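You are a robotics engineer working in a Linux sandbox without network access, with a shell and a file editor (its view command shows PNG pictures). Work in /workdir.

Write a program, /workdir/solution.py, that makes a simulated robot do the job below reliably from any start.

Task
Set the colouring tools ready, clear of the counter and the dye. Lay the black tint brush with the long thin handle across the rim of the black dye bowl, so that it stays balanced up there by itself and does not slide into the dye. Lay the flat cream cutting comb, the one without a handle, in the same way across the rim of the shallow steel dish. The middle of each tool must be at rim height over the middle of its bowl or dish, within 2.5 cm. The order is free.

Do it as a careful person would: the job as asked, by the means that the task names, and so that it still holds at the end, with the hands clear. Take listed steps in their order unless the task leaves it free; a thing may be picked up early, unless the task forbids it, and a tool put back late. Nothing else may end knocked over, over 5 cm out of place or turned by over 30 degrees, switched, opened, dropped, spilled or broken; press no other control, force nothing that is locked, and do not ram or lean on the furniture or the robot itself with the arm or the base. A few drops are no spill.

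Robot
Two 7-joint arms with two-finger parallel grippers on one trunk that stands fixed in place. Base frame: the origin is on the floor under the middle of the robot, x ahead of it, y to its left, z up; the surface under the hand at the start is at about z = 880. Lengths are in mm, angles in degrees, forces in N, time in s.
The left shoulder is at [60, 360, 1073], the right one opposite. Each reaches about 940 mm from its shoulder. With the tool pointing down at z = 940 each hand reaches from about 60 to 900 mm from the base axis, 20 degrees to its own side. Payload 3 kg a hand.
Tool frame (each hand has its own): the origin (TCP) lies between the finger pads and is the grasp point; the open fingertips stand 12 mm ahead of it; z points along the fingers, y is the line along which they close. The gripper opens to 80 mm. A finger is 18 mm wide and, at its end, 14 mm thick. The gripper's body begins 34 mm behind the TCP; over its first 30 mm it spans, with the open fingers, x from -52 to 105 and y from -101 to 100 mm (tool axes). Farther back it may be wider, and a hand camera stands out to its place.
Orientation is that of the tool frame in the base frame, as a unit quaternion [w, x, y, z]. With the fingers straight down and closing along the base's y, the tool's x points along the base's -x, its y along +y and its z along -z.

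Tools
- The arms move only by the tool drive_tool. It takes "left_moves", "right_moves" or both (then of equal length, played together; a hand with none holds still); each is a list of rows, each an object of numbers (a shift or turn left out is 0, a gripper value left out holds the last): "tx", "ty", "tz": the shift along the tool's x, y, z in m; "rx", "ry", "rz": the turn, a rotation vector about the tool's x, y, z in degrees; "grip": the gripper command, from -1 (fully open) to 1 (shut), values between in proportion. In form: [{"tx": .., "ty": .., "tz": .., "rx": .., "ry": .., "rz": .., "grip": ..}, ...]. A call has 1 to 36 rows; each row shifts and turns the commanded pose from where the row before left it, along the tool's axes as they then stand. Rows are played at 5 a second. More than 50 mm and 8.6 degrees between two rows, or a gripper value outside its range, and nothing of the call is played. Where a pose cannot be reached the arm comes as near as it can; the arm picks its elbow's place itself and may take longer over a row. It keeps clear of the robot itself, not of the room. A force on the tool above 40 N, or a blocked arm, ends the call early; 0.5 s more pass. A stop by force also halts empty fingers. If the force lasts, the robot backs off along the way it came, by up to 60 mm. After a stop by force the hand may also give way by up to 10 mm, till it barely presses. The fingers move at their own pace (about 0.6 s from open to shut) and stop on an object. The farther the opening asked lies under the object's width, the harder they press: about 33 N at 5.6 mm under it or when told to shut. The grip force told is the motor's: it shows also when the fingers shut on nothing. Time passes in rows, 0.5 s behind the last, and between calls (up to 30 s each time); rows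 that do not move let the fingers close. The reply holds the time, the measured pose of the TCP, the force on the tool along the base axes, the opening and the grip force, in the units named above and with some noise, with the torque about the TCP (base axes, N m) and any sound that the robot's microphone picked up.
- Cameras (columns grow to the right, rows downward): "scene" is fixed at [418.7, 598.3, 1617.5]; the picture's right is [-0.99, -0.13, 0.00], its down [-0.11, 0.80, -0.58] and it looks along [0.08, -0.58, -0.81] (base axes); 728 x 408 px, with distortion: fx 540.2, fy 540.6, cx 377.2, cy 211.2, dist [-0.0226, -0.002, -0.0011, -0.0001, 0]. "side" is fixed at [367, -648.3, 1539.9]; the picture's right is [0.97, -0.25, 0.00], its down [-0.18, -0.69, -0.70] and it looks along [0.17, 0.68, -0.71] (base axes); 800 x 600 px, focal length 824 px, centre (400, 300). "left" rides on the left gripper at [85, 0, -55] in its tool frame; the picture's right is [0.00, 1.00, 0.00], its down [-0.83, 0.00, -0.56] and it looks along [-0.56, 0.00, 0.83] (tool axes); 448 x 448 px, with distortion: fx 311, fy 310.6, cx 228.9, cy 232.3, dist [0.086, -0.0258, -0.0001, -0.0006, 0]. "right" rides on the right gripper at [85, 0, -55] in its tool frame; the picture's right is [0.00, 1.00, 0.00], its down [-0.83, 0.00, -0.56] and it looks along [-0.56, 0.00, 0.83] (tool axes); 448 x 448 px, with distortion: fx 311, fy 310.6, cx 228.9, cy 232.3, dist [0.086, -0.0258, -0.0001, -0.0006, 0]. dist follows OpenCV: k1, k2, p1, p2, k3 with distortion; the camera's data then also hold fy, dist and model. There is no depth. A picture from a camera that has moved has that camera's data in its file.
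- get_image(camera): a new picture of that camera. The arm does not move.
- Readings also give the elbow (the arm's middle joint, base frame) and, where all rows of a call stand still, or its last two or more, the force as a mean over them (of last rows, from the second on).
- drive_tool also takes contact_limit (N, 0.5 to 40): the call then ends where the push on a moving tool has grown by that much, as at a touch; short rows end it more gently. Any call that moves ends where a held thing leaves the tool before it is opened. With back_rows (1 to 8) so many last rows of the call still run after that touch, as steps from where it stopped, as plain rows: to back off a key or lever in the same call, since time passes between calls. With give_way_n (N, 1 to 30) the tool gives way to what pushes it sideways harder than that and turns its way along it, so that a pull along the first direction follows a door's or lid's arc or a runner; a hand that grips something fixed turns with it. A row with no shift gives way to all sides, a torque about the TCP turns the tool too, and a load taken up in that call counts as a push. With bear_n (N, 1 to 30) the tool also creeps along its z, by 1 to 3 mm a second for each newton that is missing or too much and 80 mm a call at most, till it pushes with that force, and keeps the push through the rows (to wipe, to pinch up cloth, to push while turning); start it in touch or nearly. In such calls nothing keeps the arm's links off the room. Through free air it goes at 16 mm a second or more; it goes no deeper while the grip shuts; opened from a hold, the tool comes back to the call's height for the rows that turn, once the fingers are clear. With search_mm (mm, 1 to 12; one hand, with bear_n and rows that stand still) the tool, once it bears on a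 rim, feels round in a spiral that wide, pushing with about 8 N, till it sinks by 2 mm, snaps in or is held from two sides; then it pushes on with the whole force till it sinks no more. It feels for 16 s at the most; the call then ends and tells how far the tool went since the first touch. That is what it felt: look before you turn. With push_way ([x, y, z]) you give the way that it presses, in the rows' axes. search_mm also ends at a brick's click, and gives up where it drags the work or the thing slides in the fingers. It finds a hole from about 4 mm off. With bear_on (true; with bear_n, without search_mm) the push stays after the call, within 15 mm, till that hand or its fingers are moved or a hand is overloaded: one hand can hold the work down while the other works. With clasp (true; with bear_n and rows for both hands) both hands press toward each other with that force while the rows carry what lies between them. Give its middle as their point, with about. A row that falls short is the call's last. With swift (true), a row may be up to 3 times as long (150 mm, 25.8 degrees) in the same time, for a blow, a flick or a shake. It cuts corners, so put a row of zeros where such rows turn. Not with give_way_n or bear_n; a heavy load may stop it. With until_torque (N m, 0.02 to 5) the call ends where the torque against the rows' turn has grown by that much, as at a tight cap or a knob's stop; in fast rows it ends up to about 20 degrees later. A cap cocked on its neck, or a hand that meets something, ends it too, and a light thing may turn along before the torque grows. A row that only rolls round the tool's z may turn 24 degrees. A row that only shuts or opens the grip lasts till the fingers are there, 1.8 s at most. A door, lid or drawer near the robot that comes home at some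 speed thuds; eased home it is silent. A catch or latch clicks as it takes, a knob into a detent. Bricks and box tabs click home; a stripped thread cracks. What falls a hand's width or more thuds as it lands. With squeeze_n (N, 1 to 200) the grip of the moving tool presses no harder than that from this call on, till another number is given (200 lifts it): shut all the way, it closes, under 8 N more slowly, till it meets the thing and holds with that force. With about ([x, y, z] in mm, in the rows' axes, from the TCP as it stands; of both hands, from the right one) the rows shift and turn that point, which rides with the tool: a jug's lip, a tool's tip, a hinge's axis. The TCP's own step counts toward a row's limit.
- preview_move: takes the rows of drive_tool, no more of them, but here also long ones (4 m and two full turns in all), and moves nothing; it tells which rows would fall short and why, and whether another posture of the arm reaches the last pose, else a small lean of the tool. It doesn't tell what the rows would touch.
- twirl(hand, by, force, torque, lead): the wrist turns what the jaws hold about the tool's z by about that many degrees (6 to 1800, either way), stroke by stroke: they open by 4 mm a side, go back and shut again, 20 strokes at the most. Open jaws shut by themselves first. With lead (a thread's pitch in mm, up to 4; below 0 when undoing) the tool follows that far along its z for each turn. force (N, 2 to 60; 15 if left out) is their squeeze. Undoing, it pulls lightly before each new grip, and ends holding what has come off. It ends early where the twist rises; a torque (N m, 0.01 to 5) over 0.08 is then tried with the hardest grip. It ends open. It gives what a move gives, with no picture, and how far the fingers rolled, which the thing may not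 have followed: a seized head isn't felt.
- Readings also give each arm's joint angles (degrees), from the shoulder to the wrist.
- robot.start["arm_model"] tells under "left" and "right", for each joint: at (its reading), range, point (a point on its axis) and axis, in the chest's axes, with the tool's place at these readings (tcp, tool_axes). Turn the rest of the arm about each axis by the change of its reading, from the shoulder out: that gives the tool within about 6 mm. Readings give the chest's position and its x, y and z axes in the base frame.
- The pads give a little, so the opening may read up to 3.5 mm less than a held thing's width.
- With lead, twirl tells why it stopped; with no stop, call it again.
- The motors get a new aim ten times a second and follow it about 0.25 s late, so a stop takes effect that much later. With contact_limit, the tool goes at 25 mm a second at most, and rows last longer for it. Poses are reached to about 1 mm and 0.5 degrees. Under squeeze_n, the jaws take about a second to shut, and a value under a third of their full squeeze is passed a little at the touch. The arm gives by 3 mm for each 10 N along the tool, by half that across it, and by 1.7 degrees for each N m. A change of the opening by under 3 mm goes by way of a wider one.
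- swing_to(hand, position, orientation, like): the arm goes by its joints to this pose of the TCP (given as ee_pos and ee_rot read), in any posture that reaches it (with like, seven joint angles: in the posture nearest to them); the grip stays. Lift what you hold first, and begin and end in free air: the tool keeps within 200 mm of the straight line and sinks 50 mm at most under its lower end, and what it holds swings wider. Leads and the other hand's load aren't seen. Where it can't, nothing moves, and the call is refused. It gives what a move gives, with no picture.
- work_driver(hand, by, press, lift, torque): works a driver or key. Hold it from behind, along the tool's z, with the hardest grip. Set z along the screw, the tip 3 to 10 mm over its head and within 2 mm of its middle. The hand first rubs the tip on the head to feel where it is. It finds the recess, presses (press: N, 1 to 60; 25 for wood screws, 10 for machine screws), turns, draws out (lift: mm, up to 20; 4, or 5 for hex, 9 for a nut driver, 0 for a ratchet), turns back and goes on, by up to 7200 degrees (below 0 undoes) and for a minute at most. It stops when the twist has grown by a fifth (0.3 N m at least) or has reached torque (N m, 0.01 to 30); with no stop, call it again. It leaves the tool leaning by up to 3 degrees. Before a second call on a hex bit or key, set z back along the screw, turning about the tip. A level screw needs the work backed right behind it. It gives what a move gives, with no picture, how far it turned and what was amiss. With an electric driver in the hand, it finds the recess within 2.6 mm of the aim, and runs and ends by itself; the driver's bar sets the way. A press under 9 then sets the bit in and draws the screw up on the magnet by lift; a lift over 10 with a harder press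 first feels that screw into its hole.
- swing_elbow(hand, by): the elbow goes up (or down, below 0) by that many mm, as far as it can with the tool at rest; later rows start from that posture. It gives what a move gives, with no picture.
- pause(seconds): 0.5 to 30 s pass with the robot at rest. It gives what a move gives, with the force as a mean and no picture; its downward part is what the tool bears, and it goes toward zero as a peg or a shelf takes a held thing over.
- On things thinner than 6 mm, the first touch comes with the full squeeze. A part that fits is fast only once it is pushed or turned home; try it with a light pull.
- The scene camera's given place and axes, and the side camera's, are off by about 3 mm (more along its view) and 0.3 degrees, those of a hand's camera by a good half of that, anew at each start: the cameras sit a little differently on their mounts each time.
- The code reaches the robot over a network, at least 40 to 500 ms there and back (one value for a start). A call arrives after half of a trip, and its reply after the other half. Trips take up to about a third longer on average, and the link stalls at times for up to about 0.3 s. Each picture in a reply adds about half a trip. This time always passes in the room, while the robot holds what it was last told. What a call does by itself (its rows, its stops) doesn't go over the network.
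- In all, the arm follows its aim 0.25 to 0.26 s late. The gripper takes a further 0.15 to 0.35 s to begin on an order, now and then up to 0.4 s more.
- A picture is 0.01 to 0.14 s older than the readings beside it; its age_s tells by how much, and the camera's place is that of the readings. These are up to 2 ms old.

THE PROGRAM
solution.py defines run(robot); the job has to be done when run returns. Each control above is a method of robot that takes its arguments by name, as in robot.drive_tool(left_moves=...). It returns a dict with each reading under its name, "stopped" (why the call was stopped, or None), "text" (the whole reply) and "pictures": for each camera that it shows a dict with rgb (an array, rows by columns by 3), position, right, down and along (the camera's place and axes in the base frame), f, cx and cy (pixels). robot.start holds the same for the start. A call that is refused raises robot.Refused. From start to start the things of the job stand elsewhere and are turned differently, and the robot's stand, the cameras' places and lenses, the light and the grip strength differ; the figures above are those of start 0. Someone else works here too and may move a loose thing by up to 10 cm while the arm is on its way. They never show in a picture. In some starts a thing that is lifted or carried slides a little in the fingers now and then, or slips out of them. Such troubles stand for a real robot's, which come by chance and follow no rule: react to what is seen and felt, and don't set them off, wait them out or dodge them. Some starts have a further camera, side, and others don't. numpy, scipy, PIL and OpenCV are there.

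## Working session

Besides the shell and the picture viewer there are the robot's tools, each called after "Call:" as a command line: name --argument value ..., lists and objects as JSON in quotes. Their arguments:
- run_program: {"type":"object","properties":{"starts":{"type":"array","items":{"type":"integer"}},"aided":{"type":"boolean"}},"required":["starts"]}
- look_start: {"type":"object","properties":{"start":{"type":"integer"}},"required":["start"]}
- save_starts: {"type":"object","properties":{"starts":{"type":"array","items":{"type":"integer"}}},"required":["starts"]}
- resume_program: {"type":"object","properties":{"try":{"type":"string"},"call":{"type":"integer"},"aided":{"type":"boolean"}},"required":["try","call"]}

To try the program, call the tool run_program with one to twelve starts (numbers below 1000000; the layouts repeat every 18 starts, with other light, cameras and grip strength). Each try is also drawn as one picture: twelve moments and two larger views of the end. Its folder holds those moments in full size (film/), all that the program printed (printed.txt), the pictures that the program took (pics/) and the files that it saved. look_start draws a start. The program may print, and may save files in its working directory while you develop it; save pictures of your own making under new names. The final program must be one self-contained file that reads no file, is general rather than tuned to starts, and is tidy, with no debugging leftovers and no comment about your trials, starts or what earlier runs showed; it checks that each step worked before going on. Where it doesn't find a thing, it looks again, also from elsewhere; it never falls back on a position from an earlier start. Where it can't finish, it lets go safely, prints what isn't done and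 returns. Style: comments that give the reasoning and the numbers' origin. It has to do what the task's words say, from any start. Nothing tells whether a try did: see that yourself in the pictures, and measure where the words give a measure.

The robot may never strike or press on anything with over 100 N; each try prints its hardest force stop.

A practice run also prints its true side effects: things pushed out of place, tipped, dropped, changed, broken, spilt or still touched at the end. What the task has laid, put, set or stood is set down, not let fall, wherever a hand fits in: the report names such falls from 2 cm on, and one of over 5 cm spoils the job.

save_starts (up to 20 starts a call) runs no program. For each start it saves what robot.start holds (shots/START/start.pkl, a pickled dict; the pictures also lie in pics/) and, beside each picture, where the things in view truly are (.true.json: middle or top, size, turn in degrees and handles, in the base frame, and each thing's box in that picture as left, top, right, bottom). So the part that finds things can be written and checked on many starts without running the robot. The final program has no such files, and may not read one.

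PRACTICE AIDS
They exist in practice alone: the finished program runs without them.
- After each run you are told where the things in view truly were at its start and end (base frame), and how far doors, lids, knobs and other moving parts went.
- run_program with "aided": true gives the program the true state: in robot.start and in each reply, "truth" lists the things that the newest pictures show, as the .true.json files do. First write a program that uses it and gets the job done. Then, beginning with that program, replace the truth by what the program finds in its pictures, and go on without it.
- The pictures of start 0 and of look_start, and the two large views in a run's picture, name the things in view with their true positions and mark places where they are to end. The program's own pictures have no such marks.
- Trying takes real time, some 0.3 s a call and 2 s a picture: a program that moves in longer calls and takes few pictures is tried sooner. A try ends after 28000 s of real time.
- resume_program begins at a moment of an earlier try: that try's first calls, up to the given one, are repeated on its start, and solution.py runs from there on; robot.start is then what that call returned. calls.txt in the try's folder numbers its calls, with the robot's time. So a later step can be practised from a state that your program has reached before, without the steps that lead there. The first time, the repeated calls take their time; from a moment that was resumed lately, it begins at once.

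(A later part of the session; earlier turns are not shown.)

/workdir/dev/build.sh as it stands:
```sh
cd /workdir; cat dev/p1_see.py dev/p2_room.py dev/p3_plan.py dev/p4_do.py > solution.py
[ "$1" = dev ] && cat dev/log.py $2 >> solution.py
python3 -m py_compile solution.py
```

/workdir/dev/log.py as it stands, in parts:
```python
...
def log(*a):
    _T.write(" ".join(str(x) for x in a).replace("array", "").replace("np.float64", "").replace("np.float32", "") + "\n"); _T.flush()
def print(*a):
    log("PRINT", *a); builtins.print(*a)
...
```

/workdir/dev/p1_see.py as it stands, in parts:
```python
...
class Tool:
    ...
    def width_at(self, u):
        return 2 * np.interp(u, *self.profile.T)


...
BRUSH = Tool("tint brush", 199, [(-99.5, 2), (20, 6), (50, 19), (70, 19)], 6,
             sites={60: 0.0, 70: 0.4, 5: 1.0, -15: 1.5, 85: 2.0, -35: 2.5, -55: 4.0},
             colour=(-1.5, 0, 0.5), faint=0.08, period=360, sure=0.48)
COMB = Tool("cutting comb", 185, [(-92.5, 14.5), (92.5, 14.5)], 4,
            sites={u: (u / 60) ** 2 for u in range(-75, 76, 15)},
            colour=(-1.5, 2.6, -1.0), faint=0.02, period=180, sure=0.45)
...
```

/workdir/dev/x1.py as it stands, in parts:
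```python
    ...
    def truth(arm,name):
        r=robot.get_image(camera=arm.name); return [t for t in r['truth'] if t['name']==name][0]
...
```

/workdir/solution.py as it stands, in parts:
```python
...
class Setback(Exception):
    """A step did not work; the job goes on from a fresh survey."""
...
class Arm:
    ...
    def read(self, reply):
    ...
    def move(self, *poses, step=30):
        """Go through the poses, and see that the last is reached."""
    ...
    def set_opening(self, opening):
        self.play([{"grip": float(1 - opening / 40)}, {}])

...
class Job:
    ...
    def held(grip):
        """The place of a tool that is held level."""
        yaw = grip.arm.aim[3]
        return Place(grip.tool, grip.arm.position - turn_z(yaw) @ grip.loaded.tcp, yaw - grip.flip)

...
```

View /workdir/v/z.png

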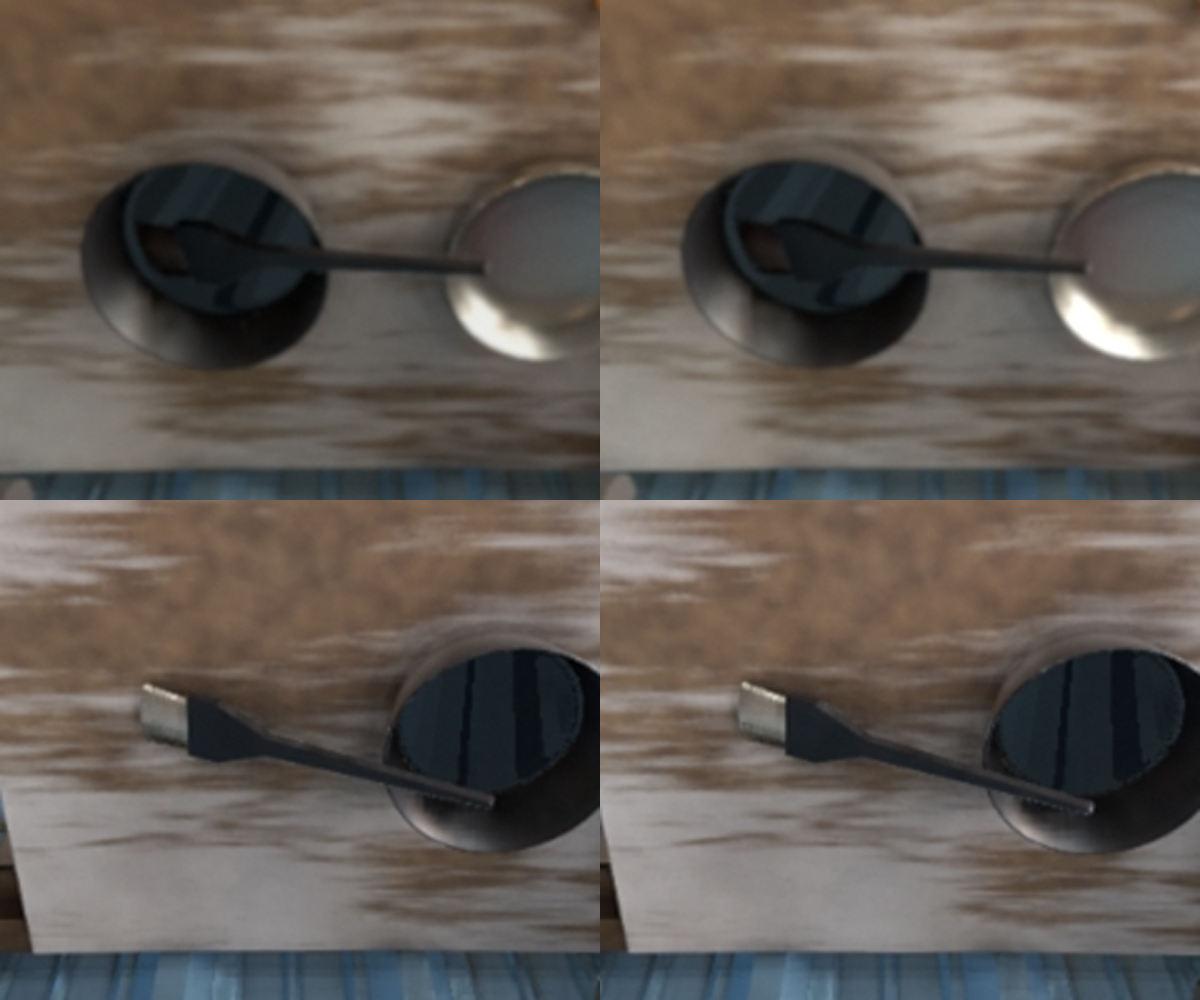

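```bash
cd /workdir; for f in runs/009_*/log.txt; do echo $f; awk '/^SITE/{print; n=0} /^   #/{ if ($0 ~ / w [0-9.]+ [1-9][0-9]\./ && n<1) {print; n++} } /SETBACK/' $f | cut -c1-130; done; echo; grep -H -E "^PLAN.*\('[a-z]+', \((5|-15|-35|-55), " runs/0{08,10,13,14,16,17}_*/log.txt | grep -E "\((5|-35|-55)," | cut -c1-170
```

```text
runs/009_start41/log.txt
SITE 85 180 0 cost 0.45 width 38.0 [ 650. -230.  880.]
   #40 t65.6 right n2 [648.3, -316.9, 893.4] F [0.1, 0.0, 0.8] w 35.0 29.7  
SITE 70 180 -20 cost 0.445 width 38.0 [ 651. -227.  880.]
   #62 t102.7 right n2 [650.1, -301.1, 896.0] F [0.1, 0.2, 0.2] w 36.9 29.6  
SITE 5 180 0 cost inf width 10.99581589958159 [ 650. -229.  880.]
SITE -35 180 0 cost inf width 8.317991631799163 [ 650. -229.  880.]
SITE -75 180 10 cost inf width 5.640167364016737 [ 650. -229.  880.]
SITE -90 180 20 cost inf width 4.635983263598327 [ 650. -229.  880.]
SITE 85 0 20 cost 0.455 width 38.0 [ 650. -229.  880.]
   #91 t147.0 right n2 [648.0, -317.6, 894.6] F [-0.7, -0.2, 0.0] w 35.3 29.8  
runs/009_start42/log.txt
SITE 85 180 0 cost 0.45 width 38.0 [ 600. -180.  880.]
   #40 t68.6 right n2 [598.7, -265.1, 892.6] F [-0.3, 0.6, -1.4] w 35.1 44.2  
SITE 70 180 -20 cost 0.45 width 38.0 [ 600. -180.  880.]
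   #62 t108.9 right n2 [599.9, -253.5, 895.7] F [-0.1, 0.2, -1.0] w 36.7 44.5  
SITE 5 180 0 cost inf width 10.99581589958159 [ 599. -180.  880.]
SITE -35 180 0 cost inf width 8.317991631799163 [ 599. -180.  880.]
SITE -75 180 10 cost inf width 5.640167364016737 [ 599. -180.  880.]
SITE -90 180 20 cost inf width 4.635983263598327 [ 599. -180.  880.]
SITE 85 0 20 cost 0.45 width 38.0 [ 599. -180.  880.]
   #89 t154.6 right n2 [599.1, -268.1, 895.7] F [0.1, -1.5, 0.4] w 34.5 43.6  

runs/017_start18/log.txt:PLAN 0.5s ('right', (-35, 180), 'tilt', 0, -24, ([ 671., -136.,  931.,  100.]), 15, ([ 524., -328.,  880.,   90.]))
runs/017_start21/log.txt:PLAN 0.5s ('right', (5, 180), 'tilt', 0, -22, ([ 688., -233.,  920.,   86.]), 11, ([ 524., -232.,  880.,   90.]))
```

```bash
cd /workdir; python3 - <<'E'
p='dev/p1_see.py'; s=open(p).read()
old='''        return 2 * np.interp(u, *self.profile.T)
'''
new='''        """The width that fingers 18 mm broad meet at u. By the gripper's readings a taper acts as a
        straight wedge from the tip to the widest part, and the fingers stop at its thicker side."""
        return 2 * np.interp(u + 9, *self.profile[[0, self.profile[:, 1].argmax()]].T)
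'''
assert old in s
open(p,'w').write(s.replace(old,new))
E
cat > dev/x7.py <<'E'
_done = Job.done
Job.done = lambda self, t, v: t is COMB or _done(self, t, v)
def _key():
    b = _P[0].truth["tint bowl"]; return (int(round((b[0] - 680) / 50)), int(round((b[1] + 180) / 50)))
_transfer = Job.transfer
_K = []
def transfer(self, tool, vessel):
    if not _K:
        _K.append(_key()); site = {(1, 1): 5, (0, -1): -15, (2, -1): -35, (2, 0): -55}.get(_K[0])
        if site: BRUSH.sites = {site: 0}; log("SITE", site, BRUSH.width_at(site))
    return _transfer(self, tool, vessel)
Job.transfer = transfer
_carry = Job.carry
_DROP = []
def carry(self, grip, way, goal):
    d = {(0, 0): (0, 52), (0, 1): (0, -55)}.get(_K[0])
    if _DROP or not d: return _carry(self, grip, way, goal)
    _DROP.append(d); log("DROP", d)
    arm = grip.arm; arm.move(*map(grip.loaded.pose, way)); arm.move(arm.aim + [d[0], d[1], 0, 0, 0])
    arm.set_opening(70); self.last_at[grip.tool] = self.held(grip).position
    raise Setback("staged drop")
Job.carry = carry
E
sh dev/build.sh dev dev/x7.py; python3 -c "
exec(open('dev/p1_see.py').read()); print({u:round(BRUSH.width_at(u),1) for u in BRUSH.sites},{u:COMB.width_at(u) for u in (-75,0,75)})"
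```

```text
{60: np.float64(38.0), 70: np.float64(38.0), 5: np.float64(29.8), -15: np.float64(25.3), 85: np.float64(38.0), -35: np.float64(20.7), -55: np.float64(16.2)} {-75: np.float64(29.0), 0: np.float64(29.0), 75: np.float64(29.0)}
```

Call:
run_program --starts '[18,21,25,31,34,35]' --aided true

```text
start 18: the program ran to its end; ended at 505 s after 287 calls; force stops 0; side effects: none; picture: runs/018_start18/film.png
truly, at the start (base frame, mm): tint brush middle [550.0, -230.0, 884.0], turned -90.0 degrees; tint bowl middle [680.0, -180.0, 908.0], turned -90.0 degrees; cutting comb middle [530.0, 256.0, 882.0], turned -78.0 degrees; coin dish middle [694.0, 4.0, 895.0], turned -93.0 degrees; pomade lid middle [729.0, 235.0, 1071.0], turned -90.0 degrees; pomade tin middle [729.0, 235.0, 1057.0], turned -90.0 degrees; tin lid middle [735.0, 244.0, 1037.0], turned -122.0 degrees; alum stick middle [758.0, 288.0, 1056.0], turned -90.0 degrees; lid middle [715.0, 154.0, 1004.0], turned -124.0 degrees; lid middle [728.0, 386.0, 1010.0], turned -119.0 degrees; milk powder tin middle [735.0, 244.0, 959.0], turned -122.0 degrees; lotion bottle middle [715.0, 154.0, 944.0], turned -124.0 degrees; clipper oil bottle middle [728.0, 386.0, 949.0], turned -119.0 degrees; handled comb middle [817.0, 293.0, 987.0], turned -30.0 degrees; power strip switch middle [429.0, -317.0, 849.0], turned to 14.0 degrees (shut -14.0, open 14.0); handled comb middle [840.0, 314.0, 1003.0], turned -33.0 degrees
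truly, at the end (base frame, mm): tint brush middle [679.0, -172.0, 940.0], turned -85.0 degrees; tint bowl middle [680.0, -180.0, 908.0], turned -90.0 degrees; cutting comb middle [530.0, 256.0, 882.0], turned -78.0 degrees; coin dish middle [694.0, 4.0, 895.0], turned -93.0 degrees; lid middle [728.0, 386.0, 1010.0], turned -119.0 degrees; black hair clipper switch middle [540.0, 534.0, 920.0], slid to -0.0 (shut 0.0, open 9.0); black hair clipper taper lever middle [581.0, 464.0, 907.0], turned to -0.0 degrees (shut 0.0, open 50.0); pomade lid middle [729.0, 235.0, 1071.0], turned -90.0 degrees; black hair clipper middle [550.0, 482.0, 900.0], turned -170.0 degrees; alum stick middle [758.0, 288.0, 1056.0], turned -90.0 degrees; pomade tin middle [729.0, 235.0, 1057.0], turned -90.0 degrees; tin lid middle [735.0, 244.0, 1037.0], turned -122.0 degrees; clipper oil bottle middle [728.0, 386.0, 949.0], turned -119.0 degrees; power adapter middle [409.0, -414.0, 848.0], turned -90.0 degrees; lamp plug middle [413.0, -468.0, 850.0], turned -90.0 degrees; power strip switch middle [429.0, -317.0, 849.0], turned to 14.0 degrees (shut -14.0, open 14.0)
truly, parts that move: power strip switch turns from -14 (shut) to 14 (open) degrees: 14 at the start, 14 to 14 on the way, 14 at the end; hair spray can button slides from 0 (shut) to 3 (open) mm: -0 at the start, -0 to -0 on the way, -0 at the end; black hair clipper switch slides from 0 (shut) to 9 (open) mm: -0 at the start, -0 to -0 on the way, -0 at the end; black hair clipper taper lever turns from 0 (shut) to 50 (open) degrees: -0 at the start, -0 to -0 on the way, -0 at the end; orange hair clip jaw turns from 0 (shut) to 30 (open) degrees: -0 at the start, -0 to -0 on the way, -0 at the end
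The tint brush is not laid yet: staged drop.
The tint brush is not laid yet: it has been moved.

start 21: the program ran to its end; ended at 761 s after 446 calls; force stops 0; side effects: none; picture: runs/018_start21/film.png
truly, at the start (base frame, mm): tint brush middle [550.0, -180.0, 884.0], turned -90.0 degrees; tint bowl middle [680.0, -130.0, 908.0], turned -90.0 degrees; cutting comb middle [588.0, 283.0, 882.0], turned -78.0 degrees; coin dish middle [761.0, 36.0, 895.0], turned -11.0 degrees; pomade lid middle [729.0, 285.0, 1071.0], turned -90.0 degrees; pomade tin middle [729.0, 285.0, 1057.0], turned -90.0 degrees; tin lid middle [735.0, 294.0, 1037.0], turned -122.0 degrees; lid middle [715.0, 204.0, 1004.0], turned -124.0 degrees; alum stick middle [758.0, 338.0, 1056.0], turned -90.0 degrees; hair spray can button middle [832.0, 168.0, 1149.0], slid to -0.0 (shut 0.0, open 3.0); lotion bottle middle [715.0, 204.0, 944.0], turned -124.0 degrees; milk powder tin middle [735.0, 294.0, 959.0], turned -122.0 degrees; hair spray can middle [832.0, 168.0, 1010.0], turned -123.0 degrees; handled comb middle [817.0, 343.0, 987.0], turned -30.0 degrees; lid middle [728.0, 436.0, 1010.0], turned -119.0 degrees; handled comb middle [840.0, 364.0, 1003.0], turned -33.0 degrees
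truly, at the end (base frame, mm): tint brush middle [681.0, -132.0, 940.0], turned -60.0 degrees; tint bowl middle [680.0, -130.0, 908.0], turned -90.0 degrees; cutting comb middle [588.0, 283.0, 882.0], turned -78.0 degrees; coin dish middle [761.0, 36.0, 895.0], turned -11.0 degrees; pomade lid middle [729.0, 285.0, 1071.0], turned -90.0 degrees; pomade tin middle [729.0, 285.0, 1057.0], turned -90.0 degrees; lid middle [728.0, 436.0, 1010.0], turned -119.0 degrees; alum stick middle [758.0, 338.0, 1056.0], turned -90.0 degrees; tin lid middle [735.0, 294.0, 1037.0], turned -122.0 degrees; black hair clipper taper lever middle [581.0, 514.0, 907.0], turned to -0.0 degrees (shut 0.0, open 50.0); black hair clipper middle [550.0, 532.0, 900.0], turned -170.0 degrees; black hair clipper switch middle [540.0, 584.0, 920.0], slid to -0.0 (shut 0.0, open 9.0); lamp plug middle [413.0, -418.0, 850.0], turned -90.0 degrees; lid middle [715.0, 204.0, 1004.0], turned -124.0 degrees; power adapter middle [409.0, -364.0, 848.0], turned -90.0 degrees; clipper oil bottle middle [728.0, 436.0, 949.0], turned -119.0 degrees
truly, parts that move: hair spray can button slides from 0 (shut) to 3 (open) mm: -0 at the start, -0 to -0 on the way, -0 at the end; power strip switch turns from -14 (shut) to 14 (open) degrees: 14 at the start, 14 to 14 on the way, 14 at the end; black hair clipper taper lever turns from 0 (shut) to 50 (open) degrees: -0 at the start, -0 to -0 on the way, -0 at the end; black hair clipper switch slides from 0 (shut) to 9 (open) mm: -0 at the start, -0 to -0 on the way, -0 at the end; orange hair clip jaw turns from 0 (shut) to 30 (open) degrees: -0 at the start, -0 to -0 on the way, -0 at the end
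The tint brush is not laid yet: the right arm was stopped: stopped in row 13 (right hand): the held thing left the tool; the commanded pose is now the measured one.
The tint brush is not laid yet: the right arm was stopped: stopped in row 13 (right hand): the held thing left the tool; the commanded pose is now the measured one.
The tint brush is not laid yet: staged drop.

start 25: the program ran to its end; ended at 232 s after 128 calls; force stops 0; side effects: none; picture: runs/018_start25/film.png
truly, at the start (base frame, mm): tint brush middle [600.0, -180.0, 884.0], turned -90.0 degrees; tint bowl middle [730.0, -130.0, 908.0], turned -90.0 degrees; cutting comb middle [634.0, 260.0, 882.0], turned -78.0 degrees; coin dish middle [816.0, 47.0, 895.0], turned 92.0 degrees; lid middle [765.0, 204.0, 1004.0], turned -124.0 degrees; pomade lid middle [779.0, 285.0, 1071.0], turned -90.0 degrees; pomade tin middle [779.0, 285.0, 1057.0], turned -90.0 degrees; orange hair clip jaw middle [589.0, 102.0, 892.0], turned to -0.0 degrees (shut 0.0, open 30.0); tin lid middle [785.0, 294.0, 1037.0], turned -122.0 degrees; hair clip middle [590.0, 100.0, 881.0], turned -65.0 degrees; lotion bottle middle [765.0, 204.0, 944.0], turned -124.0 degrees; power strip switch middle [479.0, -267.0, 849.0], turned to 14.0 degrees (shut -14.0, open 14.0); alum stick middle [808.0, 338.0, 1056.0], turned -90.0 degrees; milk powder tin middle [785.0, 294.0, 959.0], turned -122.0 degrees; phone charger middle [456.0, -307.0, 838.0], turned -90.0 degrees; hair spray can button middle [882.0, 167.0, 1149.0], slid to -0.0 (shut 0.0, open 3.0)
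truly, at the end (base frame, mm): tint brush middle [729.0, -132.0, 940.0], turned -90.0 degrees; tint bowl middle [730.0, -130.0, 908.0], turned -90.0 degrees; cutting comb middle [634.0, 260.0, 882.0], turned -78.0 degrees; coin dish middle [816.0, 47.0, 895.0], turned 92.0 degrees; pomade lid middle [779.0, 285.0, 1071.0], turned -90.0 degrees; black hair clipper taper lever middle [631.0, 514.0, 907.0], turned to -0.0 degrees (shut 0.0, open 50.0); pomade tin middle [779.0, 285.0, 1057.0], turned -90.0 degrees; black hair clipper middle [600.0, 532.0, 900.0], turned -170.0 degrees; lid middle [778.0, 436.0, 1010.0], turned -119.0 degrees; black hair clipper switch middle [591.0, 584.0, 920.0], slid to -0.0 (shut 0.0, open 9.0); lamp plug middle [463.0, -418.0, 850.0], turned -90.0 degrees; power adapter middle [458.0, -364.0, 848.0], turned -90.0 degrees; tin lid middle [785.0, 294.0, 1037.0], turned -122.0 degrees; alum stick middle [808.0, 338.0, 1056.0], turned -90.0 degrees; phone charger middle [456.0, -307.0, 838.0], turned -90.0 degrees; power strip switch middle [479.0, -267.0, 849.0], turned to 14.0 degrees (shut -14.0, open 14.0)
truly, parts that move: orange hair clip jaw turns from 0 (shut) to 30 (open) degrees: -0 at the start, -0 to -0 on the way, -0 at the end; power strip switch turns from -14 (shut) to 14 (open) degrees: 14 at the start, 14 to 14 on the way, 14 at the end; hair spray can button slides from 0 (shut) to 3 (open) mm: -0 at the start, -0 to -0 on the way, -0 at the end; black hair clipper taper lever turns from 0 (shut) to 50 (open) degrees: -0 at the start, -0 to -0 on the way, -0 at the end; black hair clipper switch slides from 0 (shut) to 9 (open) mm: -0 at the start, -0 to -0 on the way, -0 at the end

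start 31: the program ran to its end; ended at 224 s after 127 calls; force stops 0; side effects: none; picture: runs/018_start31/film.png
truly, at the start (base frame, mm): tint brush middle [550.0, -280.0, 884.0], turned -90.0 degrees; tint bowl middle [680.0, -230.0, 908.0], turned -90.0 degrees; cutting comb middle [593.0, 195.0, 882.0], turned -78.0 degrees; coin dish middle [644.0, -19.0, 895.0], turned 87.0 degrees; pomade lid middle [729.0, 185.0, 1071.0], turned -90.0 degrees; pomade tin middle [729.0, 185.0, 1057.0], turned -90.0 degrees; tin lid middle [735.0, 194.0, 1037.0], turned -122.0 degrees; alum stick middle [758.0, 238.0, 1056.0], turned -90.0 degrees; lid middle [715.0, 104.0, 1004.0], turned -124.0 degrees; milk powder tin middle [735.0, 194.0, 959.0], turned -122.0 degrees; lid middle [728.0, 336.0, 1010.0], turned -119.0 degrees; lotion bottle middle [715.0, 104.0, 944.0], turned -124.0 degrees; handled comb middle [817.0, 243.0, 987.0], turned -30.0 degrees; hair spray can button middle [832.0, 67.0, 1149.0], slid to -0.0 (shut 0.0, open 3.0); handled comb middle [840.0, 264.0, 1003.0], turned -33.0 degrees; clipper oil bottle middle [728.0, 336.0, 949.0], turned -119.0 degrees
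truly, at the end (base frame, mm): tint brush middle [679.0, -230.0, 940.0], turned -90.0 degrees; tint bowl middle [680.0, -230.0, 908.0], turned -90.0 degrees; cutting comb middle [593.0, 195.0, 882.0], turned -78.0 degrees; coin dish middle [644.0, -19.0, 895.0], turned 87.0 degrees; black hair clipper middle [550.0, 432.0, 900.0], turned -170.0 degrees; black hair clipper taper lever middle [581.0, 414.0, 907.0], turned to -0.0 degrees (shut 0.0, open 50.0); lid middle [728.0, 336.0, 1010.0], turned -119.0 degrees; pomade lid middle [729.0, 185.0, 1071.0], turned -90.0 degrees; alum stick middle [758.0, 238.0, 1056.0], turned -90.0 degrees; power strip switch middle [429.0, -367.0, 849.0], turned to 14.0 degrees (shut -14.0, open 14.0); pomade tin middle [729.0, 185.0, 1057.0], turned -90.0 degrees; tin lid middle [735.0, 194.0, 1037.0], turned -122.0 degrees; power adapter middle [408.0, -464.0, 848.0], turned -90.0 degrees; clipper oil bottle middle [728.0, 336.0, 949.0], turned -119.0 degrees; phone charger middle [406.0, -407.0, 838.0], turned -90.0 degrees; lamp plug middle [413.0, -518.0, 850.0], turned -90.0 degrees
truly, parts that move: hair spray can button slides from 0 (shut) to 3 (open) mm: -0 at the start, -0 to -0 on the way, -0 at the end; black hair clipper taper lever turns from 0 (shut) to 50 (open) degrees: -0 at the start, -0 to -0 on the way, -0 at the end; power strip switch turns from -14 (shut) to 14 (open) degrees: 14 at the start, 14 to 14 on the way, 14 at the end; orange hair clip jaw turns from 0 (shut) to 30 (open) degrees: -0 at the start, -0 to -0 on the way, -0 at the end; black hair clipper switch slides from 0 (shut) to 9 (open) mm: -0 at the start, -0 to -0 on the way, -0 at the end

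start 34: the program ran to its end; ended at 231 s after 128 calls; force stops 0; side effects: none; picture: runs/018_start34/film.png
truly, at the start (base frame, mm): tint brush middle [650.0, -280.0, 884.0], turned -90.0 degrees; tint bowl middle [780.0, -230.0, 908.0], turned -90.0 degrees; cutting comb middle [677.0, 188.0, 882.0], turned -78.0 degrees; coin dish middle [811.0, -3.0, 895.0], turned 178.0 degrees; pomade lid middle [829.0, 185.0, 1071.0], turned -90.0 degrees; pomade tin middle [829.0, 185.0, 1057.0], turned -90.0 degrees; tin lid middle [835.0, 194.0, 1037.0], turned -122.0 degrees; lid middle [815.0, 104.0, 1004.0], turned -124.0 degrees; alum stick middle [858.0, 238.0, 1056.0], turned -90.0 degrees; power strip switch middle [529.0, -367.0, 849.0], turned to 14.0 degrees (shut -14.0, open 14.0); lid middle [828.0, 336.0, 1010.0], turned -119.0 degrees; milk powder tin middle [835.0, 194.0, 959.0], turned -122.0 degrees; phone charger middle [506.0, -407.0, 838.0], turned -90.0 degrees; lotion bottle middle [815.0, 104.0, 944.0], turned -124.0 degrees; power adapter middle [508.0, -464.0, 848.0], turned -90.0 degrees; orange hair clip jaw middle [639.0, 2.0, 892.0], turned to -0.0 degrees (shut 0.0, open 30.0)
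truly, at the end (base frame, mm): tint brush middle [781.0, -234.0, 940.0], turned -91.0 degrees; tint bowl middle [780.0, -230.0, 908.0], turned -90.0 degrees; cutting comb middle [677.0, 188.0, 882.0], turned -78.0 degrees; coin dish middle [811.0, -3.0, 895.0], turned 178.0 degrees; black hair clipper middle [650.0, 432.0, 900.0], turned -170.0 degrees; power strip switch middle [529.0, -367.0, 849.0], turned to 14.0 degrees (shut -14.0, open 14.0); power adapter middle [508.0, -464.0, 848.0], turned -90.0 degrees; phone charger middle [506.0, -407.0, 838.0], turned -90.0 degrees; lamp plug middle [513.0, -518.0, 850.0], turned -90.0 degrees; lid middle [828.0, 336.0, 1010.0], turned -119.0 degrees; pomade lid middle [829.0, 185.0, 1071.0], turned -90.0 degrees; alum stick middle [858.0, 238.0, 1056.0], turned -90.0 degrees; pomade tin middle [829.0, 185.0, 1057.0], turned -90.0 degrees; tin lid middle [835.0, 194.0, 1037.0], turned -122.0 degrees; clipper oil bottle middle [828.0, 336.0, 949.0], turned -119.0 degrees; neck trimmer middle [633.0, 685.0, 897.0], turned -99.0 degrees
truly, parts that move: power strip switch turns from -14 (shut) to 14 (open) degrees: 14 at the start, 14 to 14 on the way, 14 at the end; orange hair clip jaw turns from 0 (shut) to 30 (open) degrees: -0 at the start, -0 to -0 on the way, -0 at the end; hair spray can button slides from 0 (shut) to 3 (open) mm: -0 at the start, -0 to -0 on the way, -0 at the end; black hair clipper taper lever turns from 0 (shut) to 50 (open) degrees: -0 at the start, -0 to -0 on the way, -0 at the end; black hair clipper switch slides from 0 (shut) to 9 (open) mm: -0 at the start, -0 to -0 on the way, -0 at the end

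start 35: the program ran to its end; ended at 216 s after 124 calls; force stops 0; side effects: none; picture: runs/018_start35/film.png
truly, at the start (base frame, mm): tint brush middle [650.0, -230.0, 884.0], turned -90.0 degrees; tint bowl middle [780.0, -180.0, 908.0], turned -90.0 degrees; cutting comb middle [652.0, 271.0, 882.0], turned -78.0 degrees; coin dish middle [848.0, -14.0, 895.0], turned 7.0 degrees; power strip switch middle [529.0, -317.0, 849.0], turned to 14.0 degrees (shut -14.0, open 14.0); phone charger middle [506.0, -357.0, 838.0], turned -90.0 degrees; power adapter middle [508.0, -414.0, 848.0], turned -90.0 degrees; lamp plug middle [513.0, -468.0, 850.0], turned -90.0 degrees; orange hair clip jaw middle [639.0, 52.0, 892.0], turned to -0.0 degrees (shut 0.0, open 30.0); hair clip middle [640.0, 50.0, 881.0], turned -65.0 degrees; pomade lid middle [829.0, 235.0, 1071.0], turned -90.0 degrees; lid middle [815.0, 154.0, 1004.0], turned -124.0 degrees; pomade tin middle [829.0, 235.0, 1057.0], turned -90.0 degrees; tin lid middle [835.0, 244.0, 1037.0], turned -122.0 degrees; lotion bottle middle [815.0, 154.0, 944.0], turned -124.0 degrees; alum stick middle [858.0, 288.0, 1056.0], turned -90.0 degrees
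truly, at the end (base frame, mm): tint brush middle [781.0, -181.0, 940.0], turned -89.0 degrees; tint bowl middle [780.0, -180.0, 908.0], turned -90.0 degrees; cutting comb middle [652.0, 271.0, 882.0], turned -78.0 degrees; coin dish middle [848.0, -14.0, 895.0], turned 7.0 degrees; black hair clipper switch middle [640.0, 534.0, 920.0], slid to -0.0 (shut 0.0, open 9.0); black hair clipper middle [650.0, 482.0, 900.0], turned -170.0 degrees; power adapter middle [508.0, -414.0, 848.0], turned -90.0 degrees; black hair clipper taper lever middle [681.0, 464.0, 907.0], turned to -0.0 degrees (shut 0.0, open 50.0); lamp plug middle [513.0, -468.0, 850.0], turned -90.0 degrees; power strip switch middle [529.0, -317.0, 849.0], turned to 14.0 degrees (shut -14.0, open 14.0); phone charger middle [506.0, -357.0, 838.0], turned -90.0 degrees; lid middle [828.0, 386.0, 1010.0], turned -119.0 degrees; pomade lid middle [829.0, 235.0, 1071.0], turned -90.0 degrees; pomade tin middle [829.0, 235.0, 1057.0], turned -90.0 degrees; alum stick middle [858.0, 288.0, 1056.0], turned -90.0 degrees; tin lid middle [835.0, 244.0, 1037.0], turned -122.0 degrees
truly, parts that move: power strip switch turns from -14 (shut) to 14 (open) degrees: 14 at the start, 14 to 14 on the way, 14 at the end; orange hair clip jaw turns from 0 (shut) to 30 (open) degrees: -0 at the start, -0 to -0 on the way, -0 at the end; black hair clipper switch slides from 0 (shut) to 9 (open) mm: -0 at the start, -0 to -0 on the way, -0 at the end; black hair clipper taper lever turns from 0 (shut) to 50 (open) degrees: -0 at the start, -0 to -0 on the way, -0 at the end; hair spray can button slides from 0 (shut) to 3 (open) mm: -0 at the start, -0 to -0 on the way, -0 at the end
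The tint brush is not laid yet: the fingers did not come down on it.
```

```bash
cd /workdir; for s in 25 31 34 35; do echo "== $s"; grep -E "^SITE|^PLAN.*\(|FITS tint|PRINT| n2 .* w [0-9.]+ [1-9][0-9]\." runs/018_start$s/log.txt | cut -c1-150; done; echo == 18; awk '/^DROP/{f=1} f' runs/018_start18/log.txt | grep -E "^PLAN|FITS tint|PRINT|TRUTH|  tint brush" | cut -c1-150; echo == 35; grep -B9 "did not come down" runs/018_start35/log.txt | cut -c1-140; sh dev/build.sh; awk 'length>120' solution.py; tail -5 solution.py; md5sum solution.py
```

```text
== 25
SITE 5 29.812709030100333
PLAN 0.4s ('right', (5, 90), 'tilt', 0, 0, ([ 600., -181.,  880.,    0.]), 5, ([ 556., -216.,  880.,    0.]))
   #33 t56.3 right n2 [478.6, -400.7, 1210.7] F [-0.2, 0.2, -0.1] w 0.1 24.4  
PLAN 0.1s ('right', (5, 180), 'tilt', 0, 0, ([ 564., -209.,  880.,   90.]), 12, ([ 730., -133.,  936.,   90.]))
FITS tint brush True here 0.53 [4. 2.] [('0.36', ([  9., -54.]))]
   #84 t162.0 right n2 [562.4, -213.8, 893.6] F [1.4, -0.7, 0.8] w 28.4 31.0  
== 31
SITE -15 25.26421404682274
PLAN 0.4s ('right', (-15, 90), 'tilt', -10, -10, ([ 552., -280.,  880.,    0.]), 5, ([ 524., -344.,  880.,    0.]))
   #33 t54.3 right n2 [479.4, -401.2, 1209.4] F [0.4, 0.0, 0.5] w 0.0 31.5  
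PLAN 0.1s ('right', (-15, 180), 'tilt', 0, 0, ([ 525., -340.,  880.,   90.]), 12, ([ 681., -231.,  936.,   90.]))
FITS tint brush True here 0.71 [3. 3.] [('0.15', ([-36.,  60.]))]
   #84 t157.6 right n2 [524.2, -326.8, 893.1] F [-0.1, -0.6, 0.2] w 24.3 41.1  
== 34
SITE -35 20.715719063545148
PLAN 0.4s ('right', (-35, 90), 'tilt', -10, -10, ([ 652., -282.,  880.,    0.]), 6, ([ 620., -360.,  880.,    0.]))
   #33 t53.4 right n2 [479.0, -400.3, 1209.7] F [0.4, 0.2, -0.1] w 0.0 19.8  
PLAN 0.1s ('right', (-35, 180), 'tilt', -10, -10, ([ 622., -354.,  880.,   90.]), 13, ([ 781., -233.,  936.,   90.]))
FITS tint brush True here 0.59 [2. 6.] [('0.13', ([-3., 98.]))]
   #85 t161.4 right n2 [620.7, -319.4, 894.7] F [-0.1, 0.9, 0.0] w 19.6 26.6  
== 35
SITE -55 16.16722408026756
PLAN 0.4s ('right', (-55, 90), 'tilt', -10, -10, ([ 650., -230.,  880.,   -1.]), 7, ([ 604., -312.,  880.,   -1.]))
   #33 t52.5 right n2 [479.5, -400.7, 1210.1] F [-0.1, 0.2, -0.1] w 0.3 29.2  
PRINT The tint brush is not laid yet: the fingers did not come down on it.
PLAN 0.1s ('right', (-55, 180), 'tilt', -10, -10, ([ 623., -306.,  880.,   88.]), 13, ([ 781., -183.,  936.,   90.]))
FITS tint brush True here 0.51 [6. 8.] [('0.10', ([ 8., 90.]))]
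   #82 t150.2 right n2 [624.7, -253.2, 894.8] F [-0.6, -0.3, 0.7] w 15.0 39.1  
== 18
   TRUTH #47 tint brush [ 677. -178.  981.  -89.    0.]
   TRUTH #48 tint brush [ 678. -125.  980.  -89.    0.]
   TRUTH #49 tint brush [ 676. -133.  936.  -85.   26.]
PRINT The tint brush is not laid yet: staged drop.
     tint brush [ 674. -134.  935.] h 272 p -23 score 0.48 PROPPED [ 676. -133.  936.  -85.   26.]
PLAN 0.3s ('right', (-35, 180), 'tilt', 0, -23, ([ 674., -134.,  935.,   92.]), 15, ([ 524., -328.,  880.,   90.]))
   TRUTH #145 tint brush [ 676. -133. 1017.  -84.   25.]
   TRUTH #146 tint brush [ 523. -326. 1017.  -86.    3.]
   TRUTH #147 tint brush [ 526. -329. 1016.  -86.    3.]
   TRUTH #148 tint brush [ 526. -329.  944.  -86.    3.]
   TRUTH #149 tint brush [ 526. -329.  897.  -86.    3.]
   TRUTH #150 tint brush [ 526. -329.  887.  -86.    3.]
   TRUTH #155 tint brush [ 526. -329.  884.  -86.    0.]
     tint brush [ 527. -332.  880.] h 274 p 0 score 0.73  [ 526. -329.  884.  -86.    0.]
PLAN 0.3s ('right', (60, 0), 'tilt', 0, 0, ([ 527., -332.,  880.,  -86.]), 14, ([ 679., -179.,  936.,  -80.]))
   TRUTH #193 tint brush [ 529. -318.  884.  -86.    0.]
   TRUTH #194 tint brush [ 542. -266.  884.  -86.    0.]
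FITS tint brush False here 0.08 [3. 8.] [('0.38', ([20., 34.]))]
PRINT The tint brush is not laid yet: it has been moved.
     tint brush [ 543. -272.  880.] h 274 p 0 score 0.67  [ 542. -266.  884.  -86.    0.]
PLAN 0.3s ('right', (70, 0), 'tilt', 0, 0, ([ 543., -272.,  880.,  -86.]), 11, ([ 679., -179.,  936.,  -85.]))
FITS tint brush True here 0.38 [-2.  8.] [('0.47', ([-2., 14.]))]
   TRUTH #244 tint brush [ 544. -266.  979.  -87.    1.]
   TRUTH #245 tint brush [ 679. -172.  979.  -86.    1.]
   TRUTH #246 tint brush [ 680. -172.  954.  -86.    1.]
   TRUTH #247 tint brush [ 680. -172.  940.  -86.    0.]
     tint brush [ 676. -169.  936.] h 274 p 0 score 0.60  [ 680. -172.  940.  -86.    0.]
== 35
PLAN 0.4s ('right', (-55, 90), 'tilt', -10, -10, ([ 650., -230.,  880.,   -1.]), 7, ([ 604., -312.,  880.,   -1.]))
   #33 t52.5 right n2 [479.5, -400.7, 1210.1] F [-0.1, 0.2, -0.1] w 0.3 29.2  
   #34 t56.4 right n16 [647.2, -175.9, 964.1] F [0.2, 0.8, 0.2] w 0.3 28.9  
   #35 t62.1 right n25 [648.4, -175.7, 915.9] F [-0.1, -0.4, -0.2] w 0.3 29.5  
   TRUTH #35 tint brush [ 625. -306.  884.  -91.    0.]
   #36 t69.7 right n34 [648.3, -175.7, 895.5] F [0.5, -0.3, 0.3] w 0.3 28.6  
   #37 t70.6 right n1 [648.3, -175.7, 895.6] F [-0.2, 0.4, -0.5] w 0.3 29.0  
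   #38 t71.6 right n1 [648.3, -175.8, 896.9] F [0.2, -0.1, -0.6] w 0.3 29.2  
   #39 t73.5 right n6 [648.3, -177.0, 962.3] F [-0.4, -0.6, -0.2] w 0.3 29.3  
PRINT The tint brush is not laid yet: the fingers did not come down on it.
        arm.move(arm.at_height(min(arm.aim[2] + HOVER, SURVEY_Z)), step=12)


def run(robot):
    Job(robot).run()
93675b1cc34ae118b562bc5f003a4e59  solution.py
```

```bash
cd /workdir && md5sum solution.py && wc -l solution.py && python3 -c "import ast;ast.parse(open('solution.py').read())"
```

```text
93675b1cc34ae118b562bc5f003a4e59  solution.py
1093 solution.py
```

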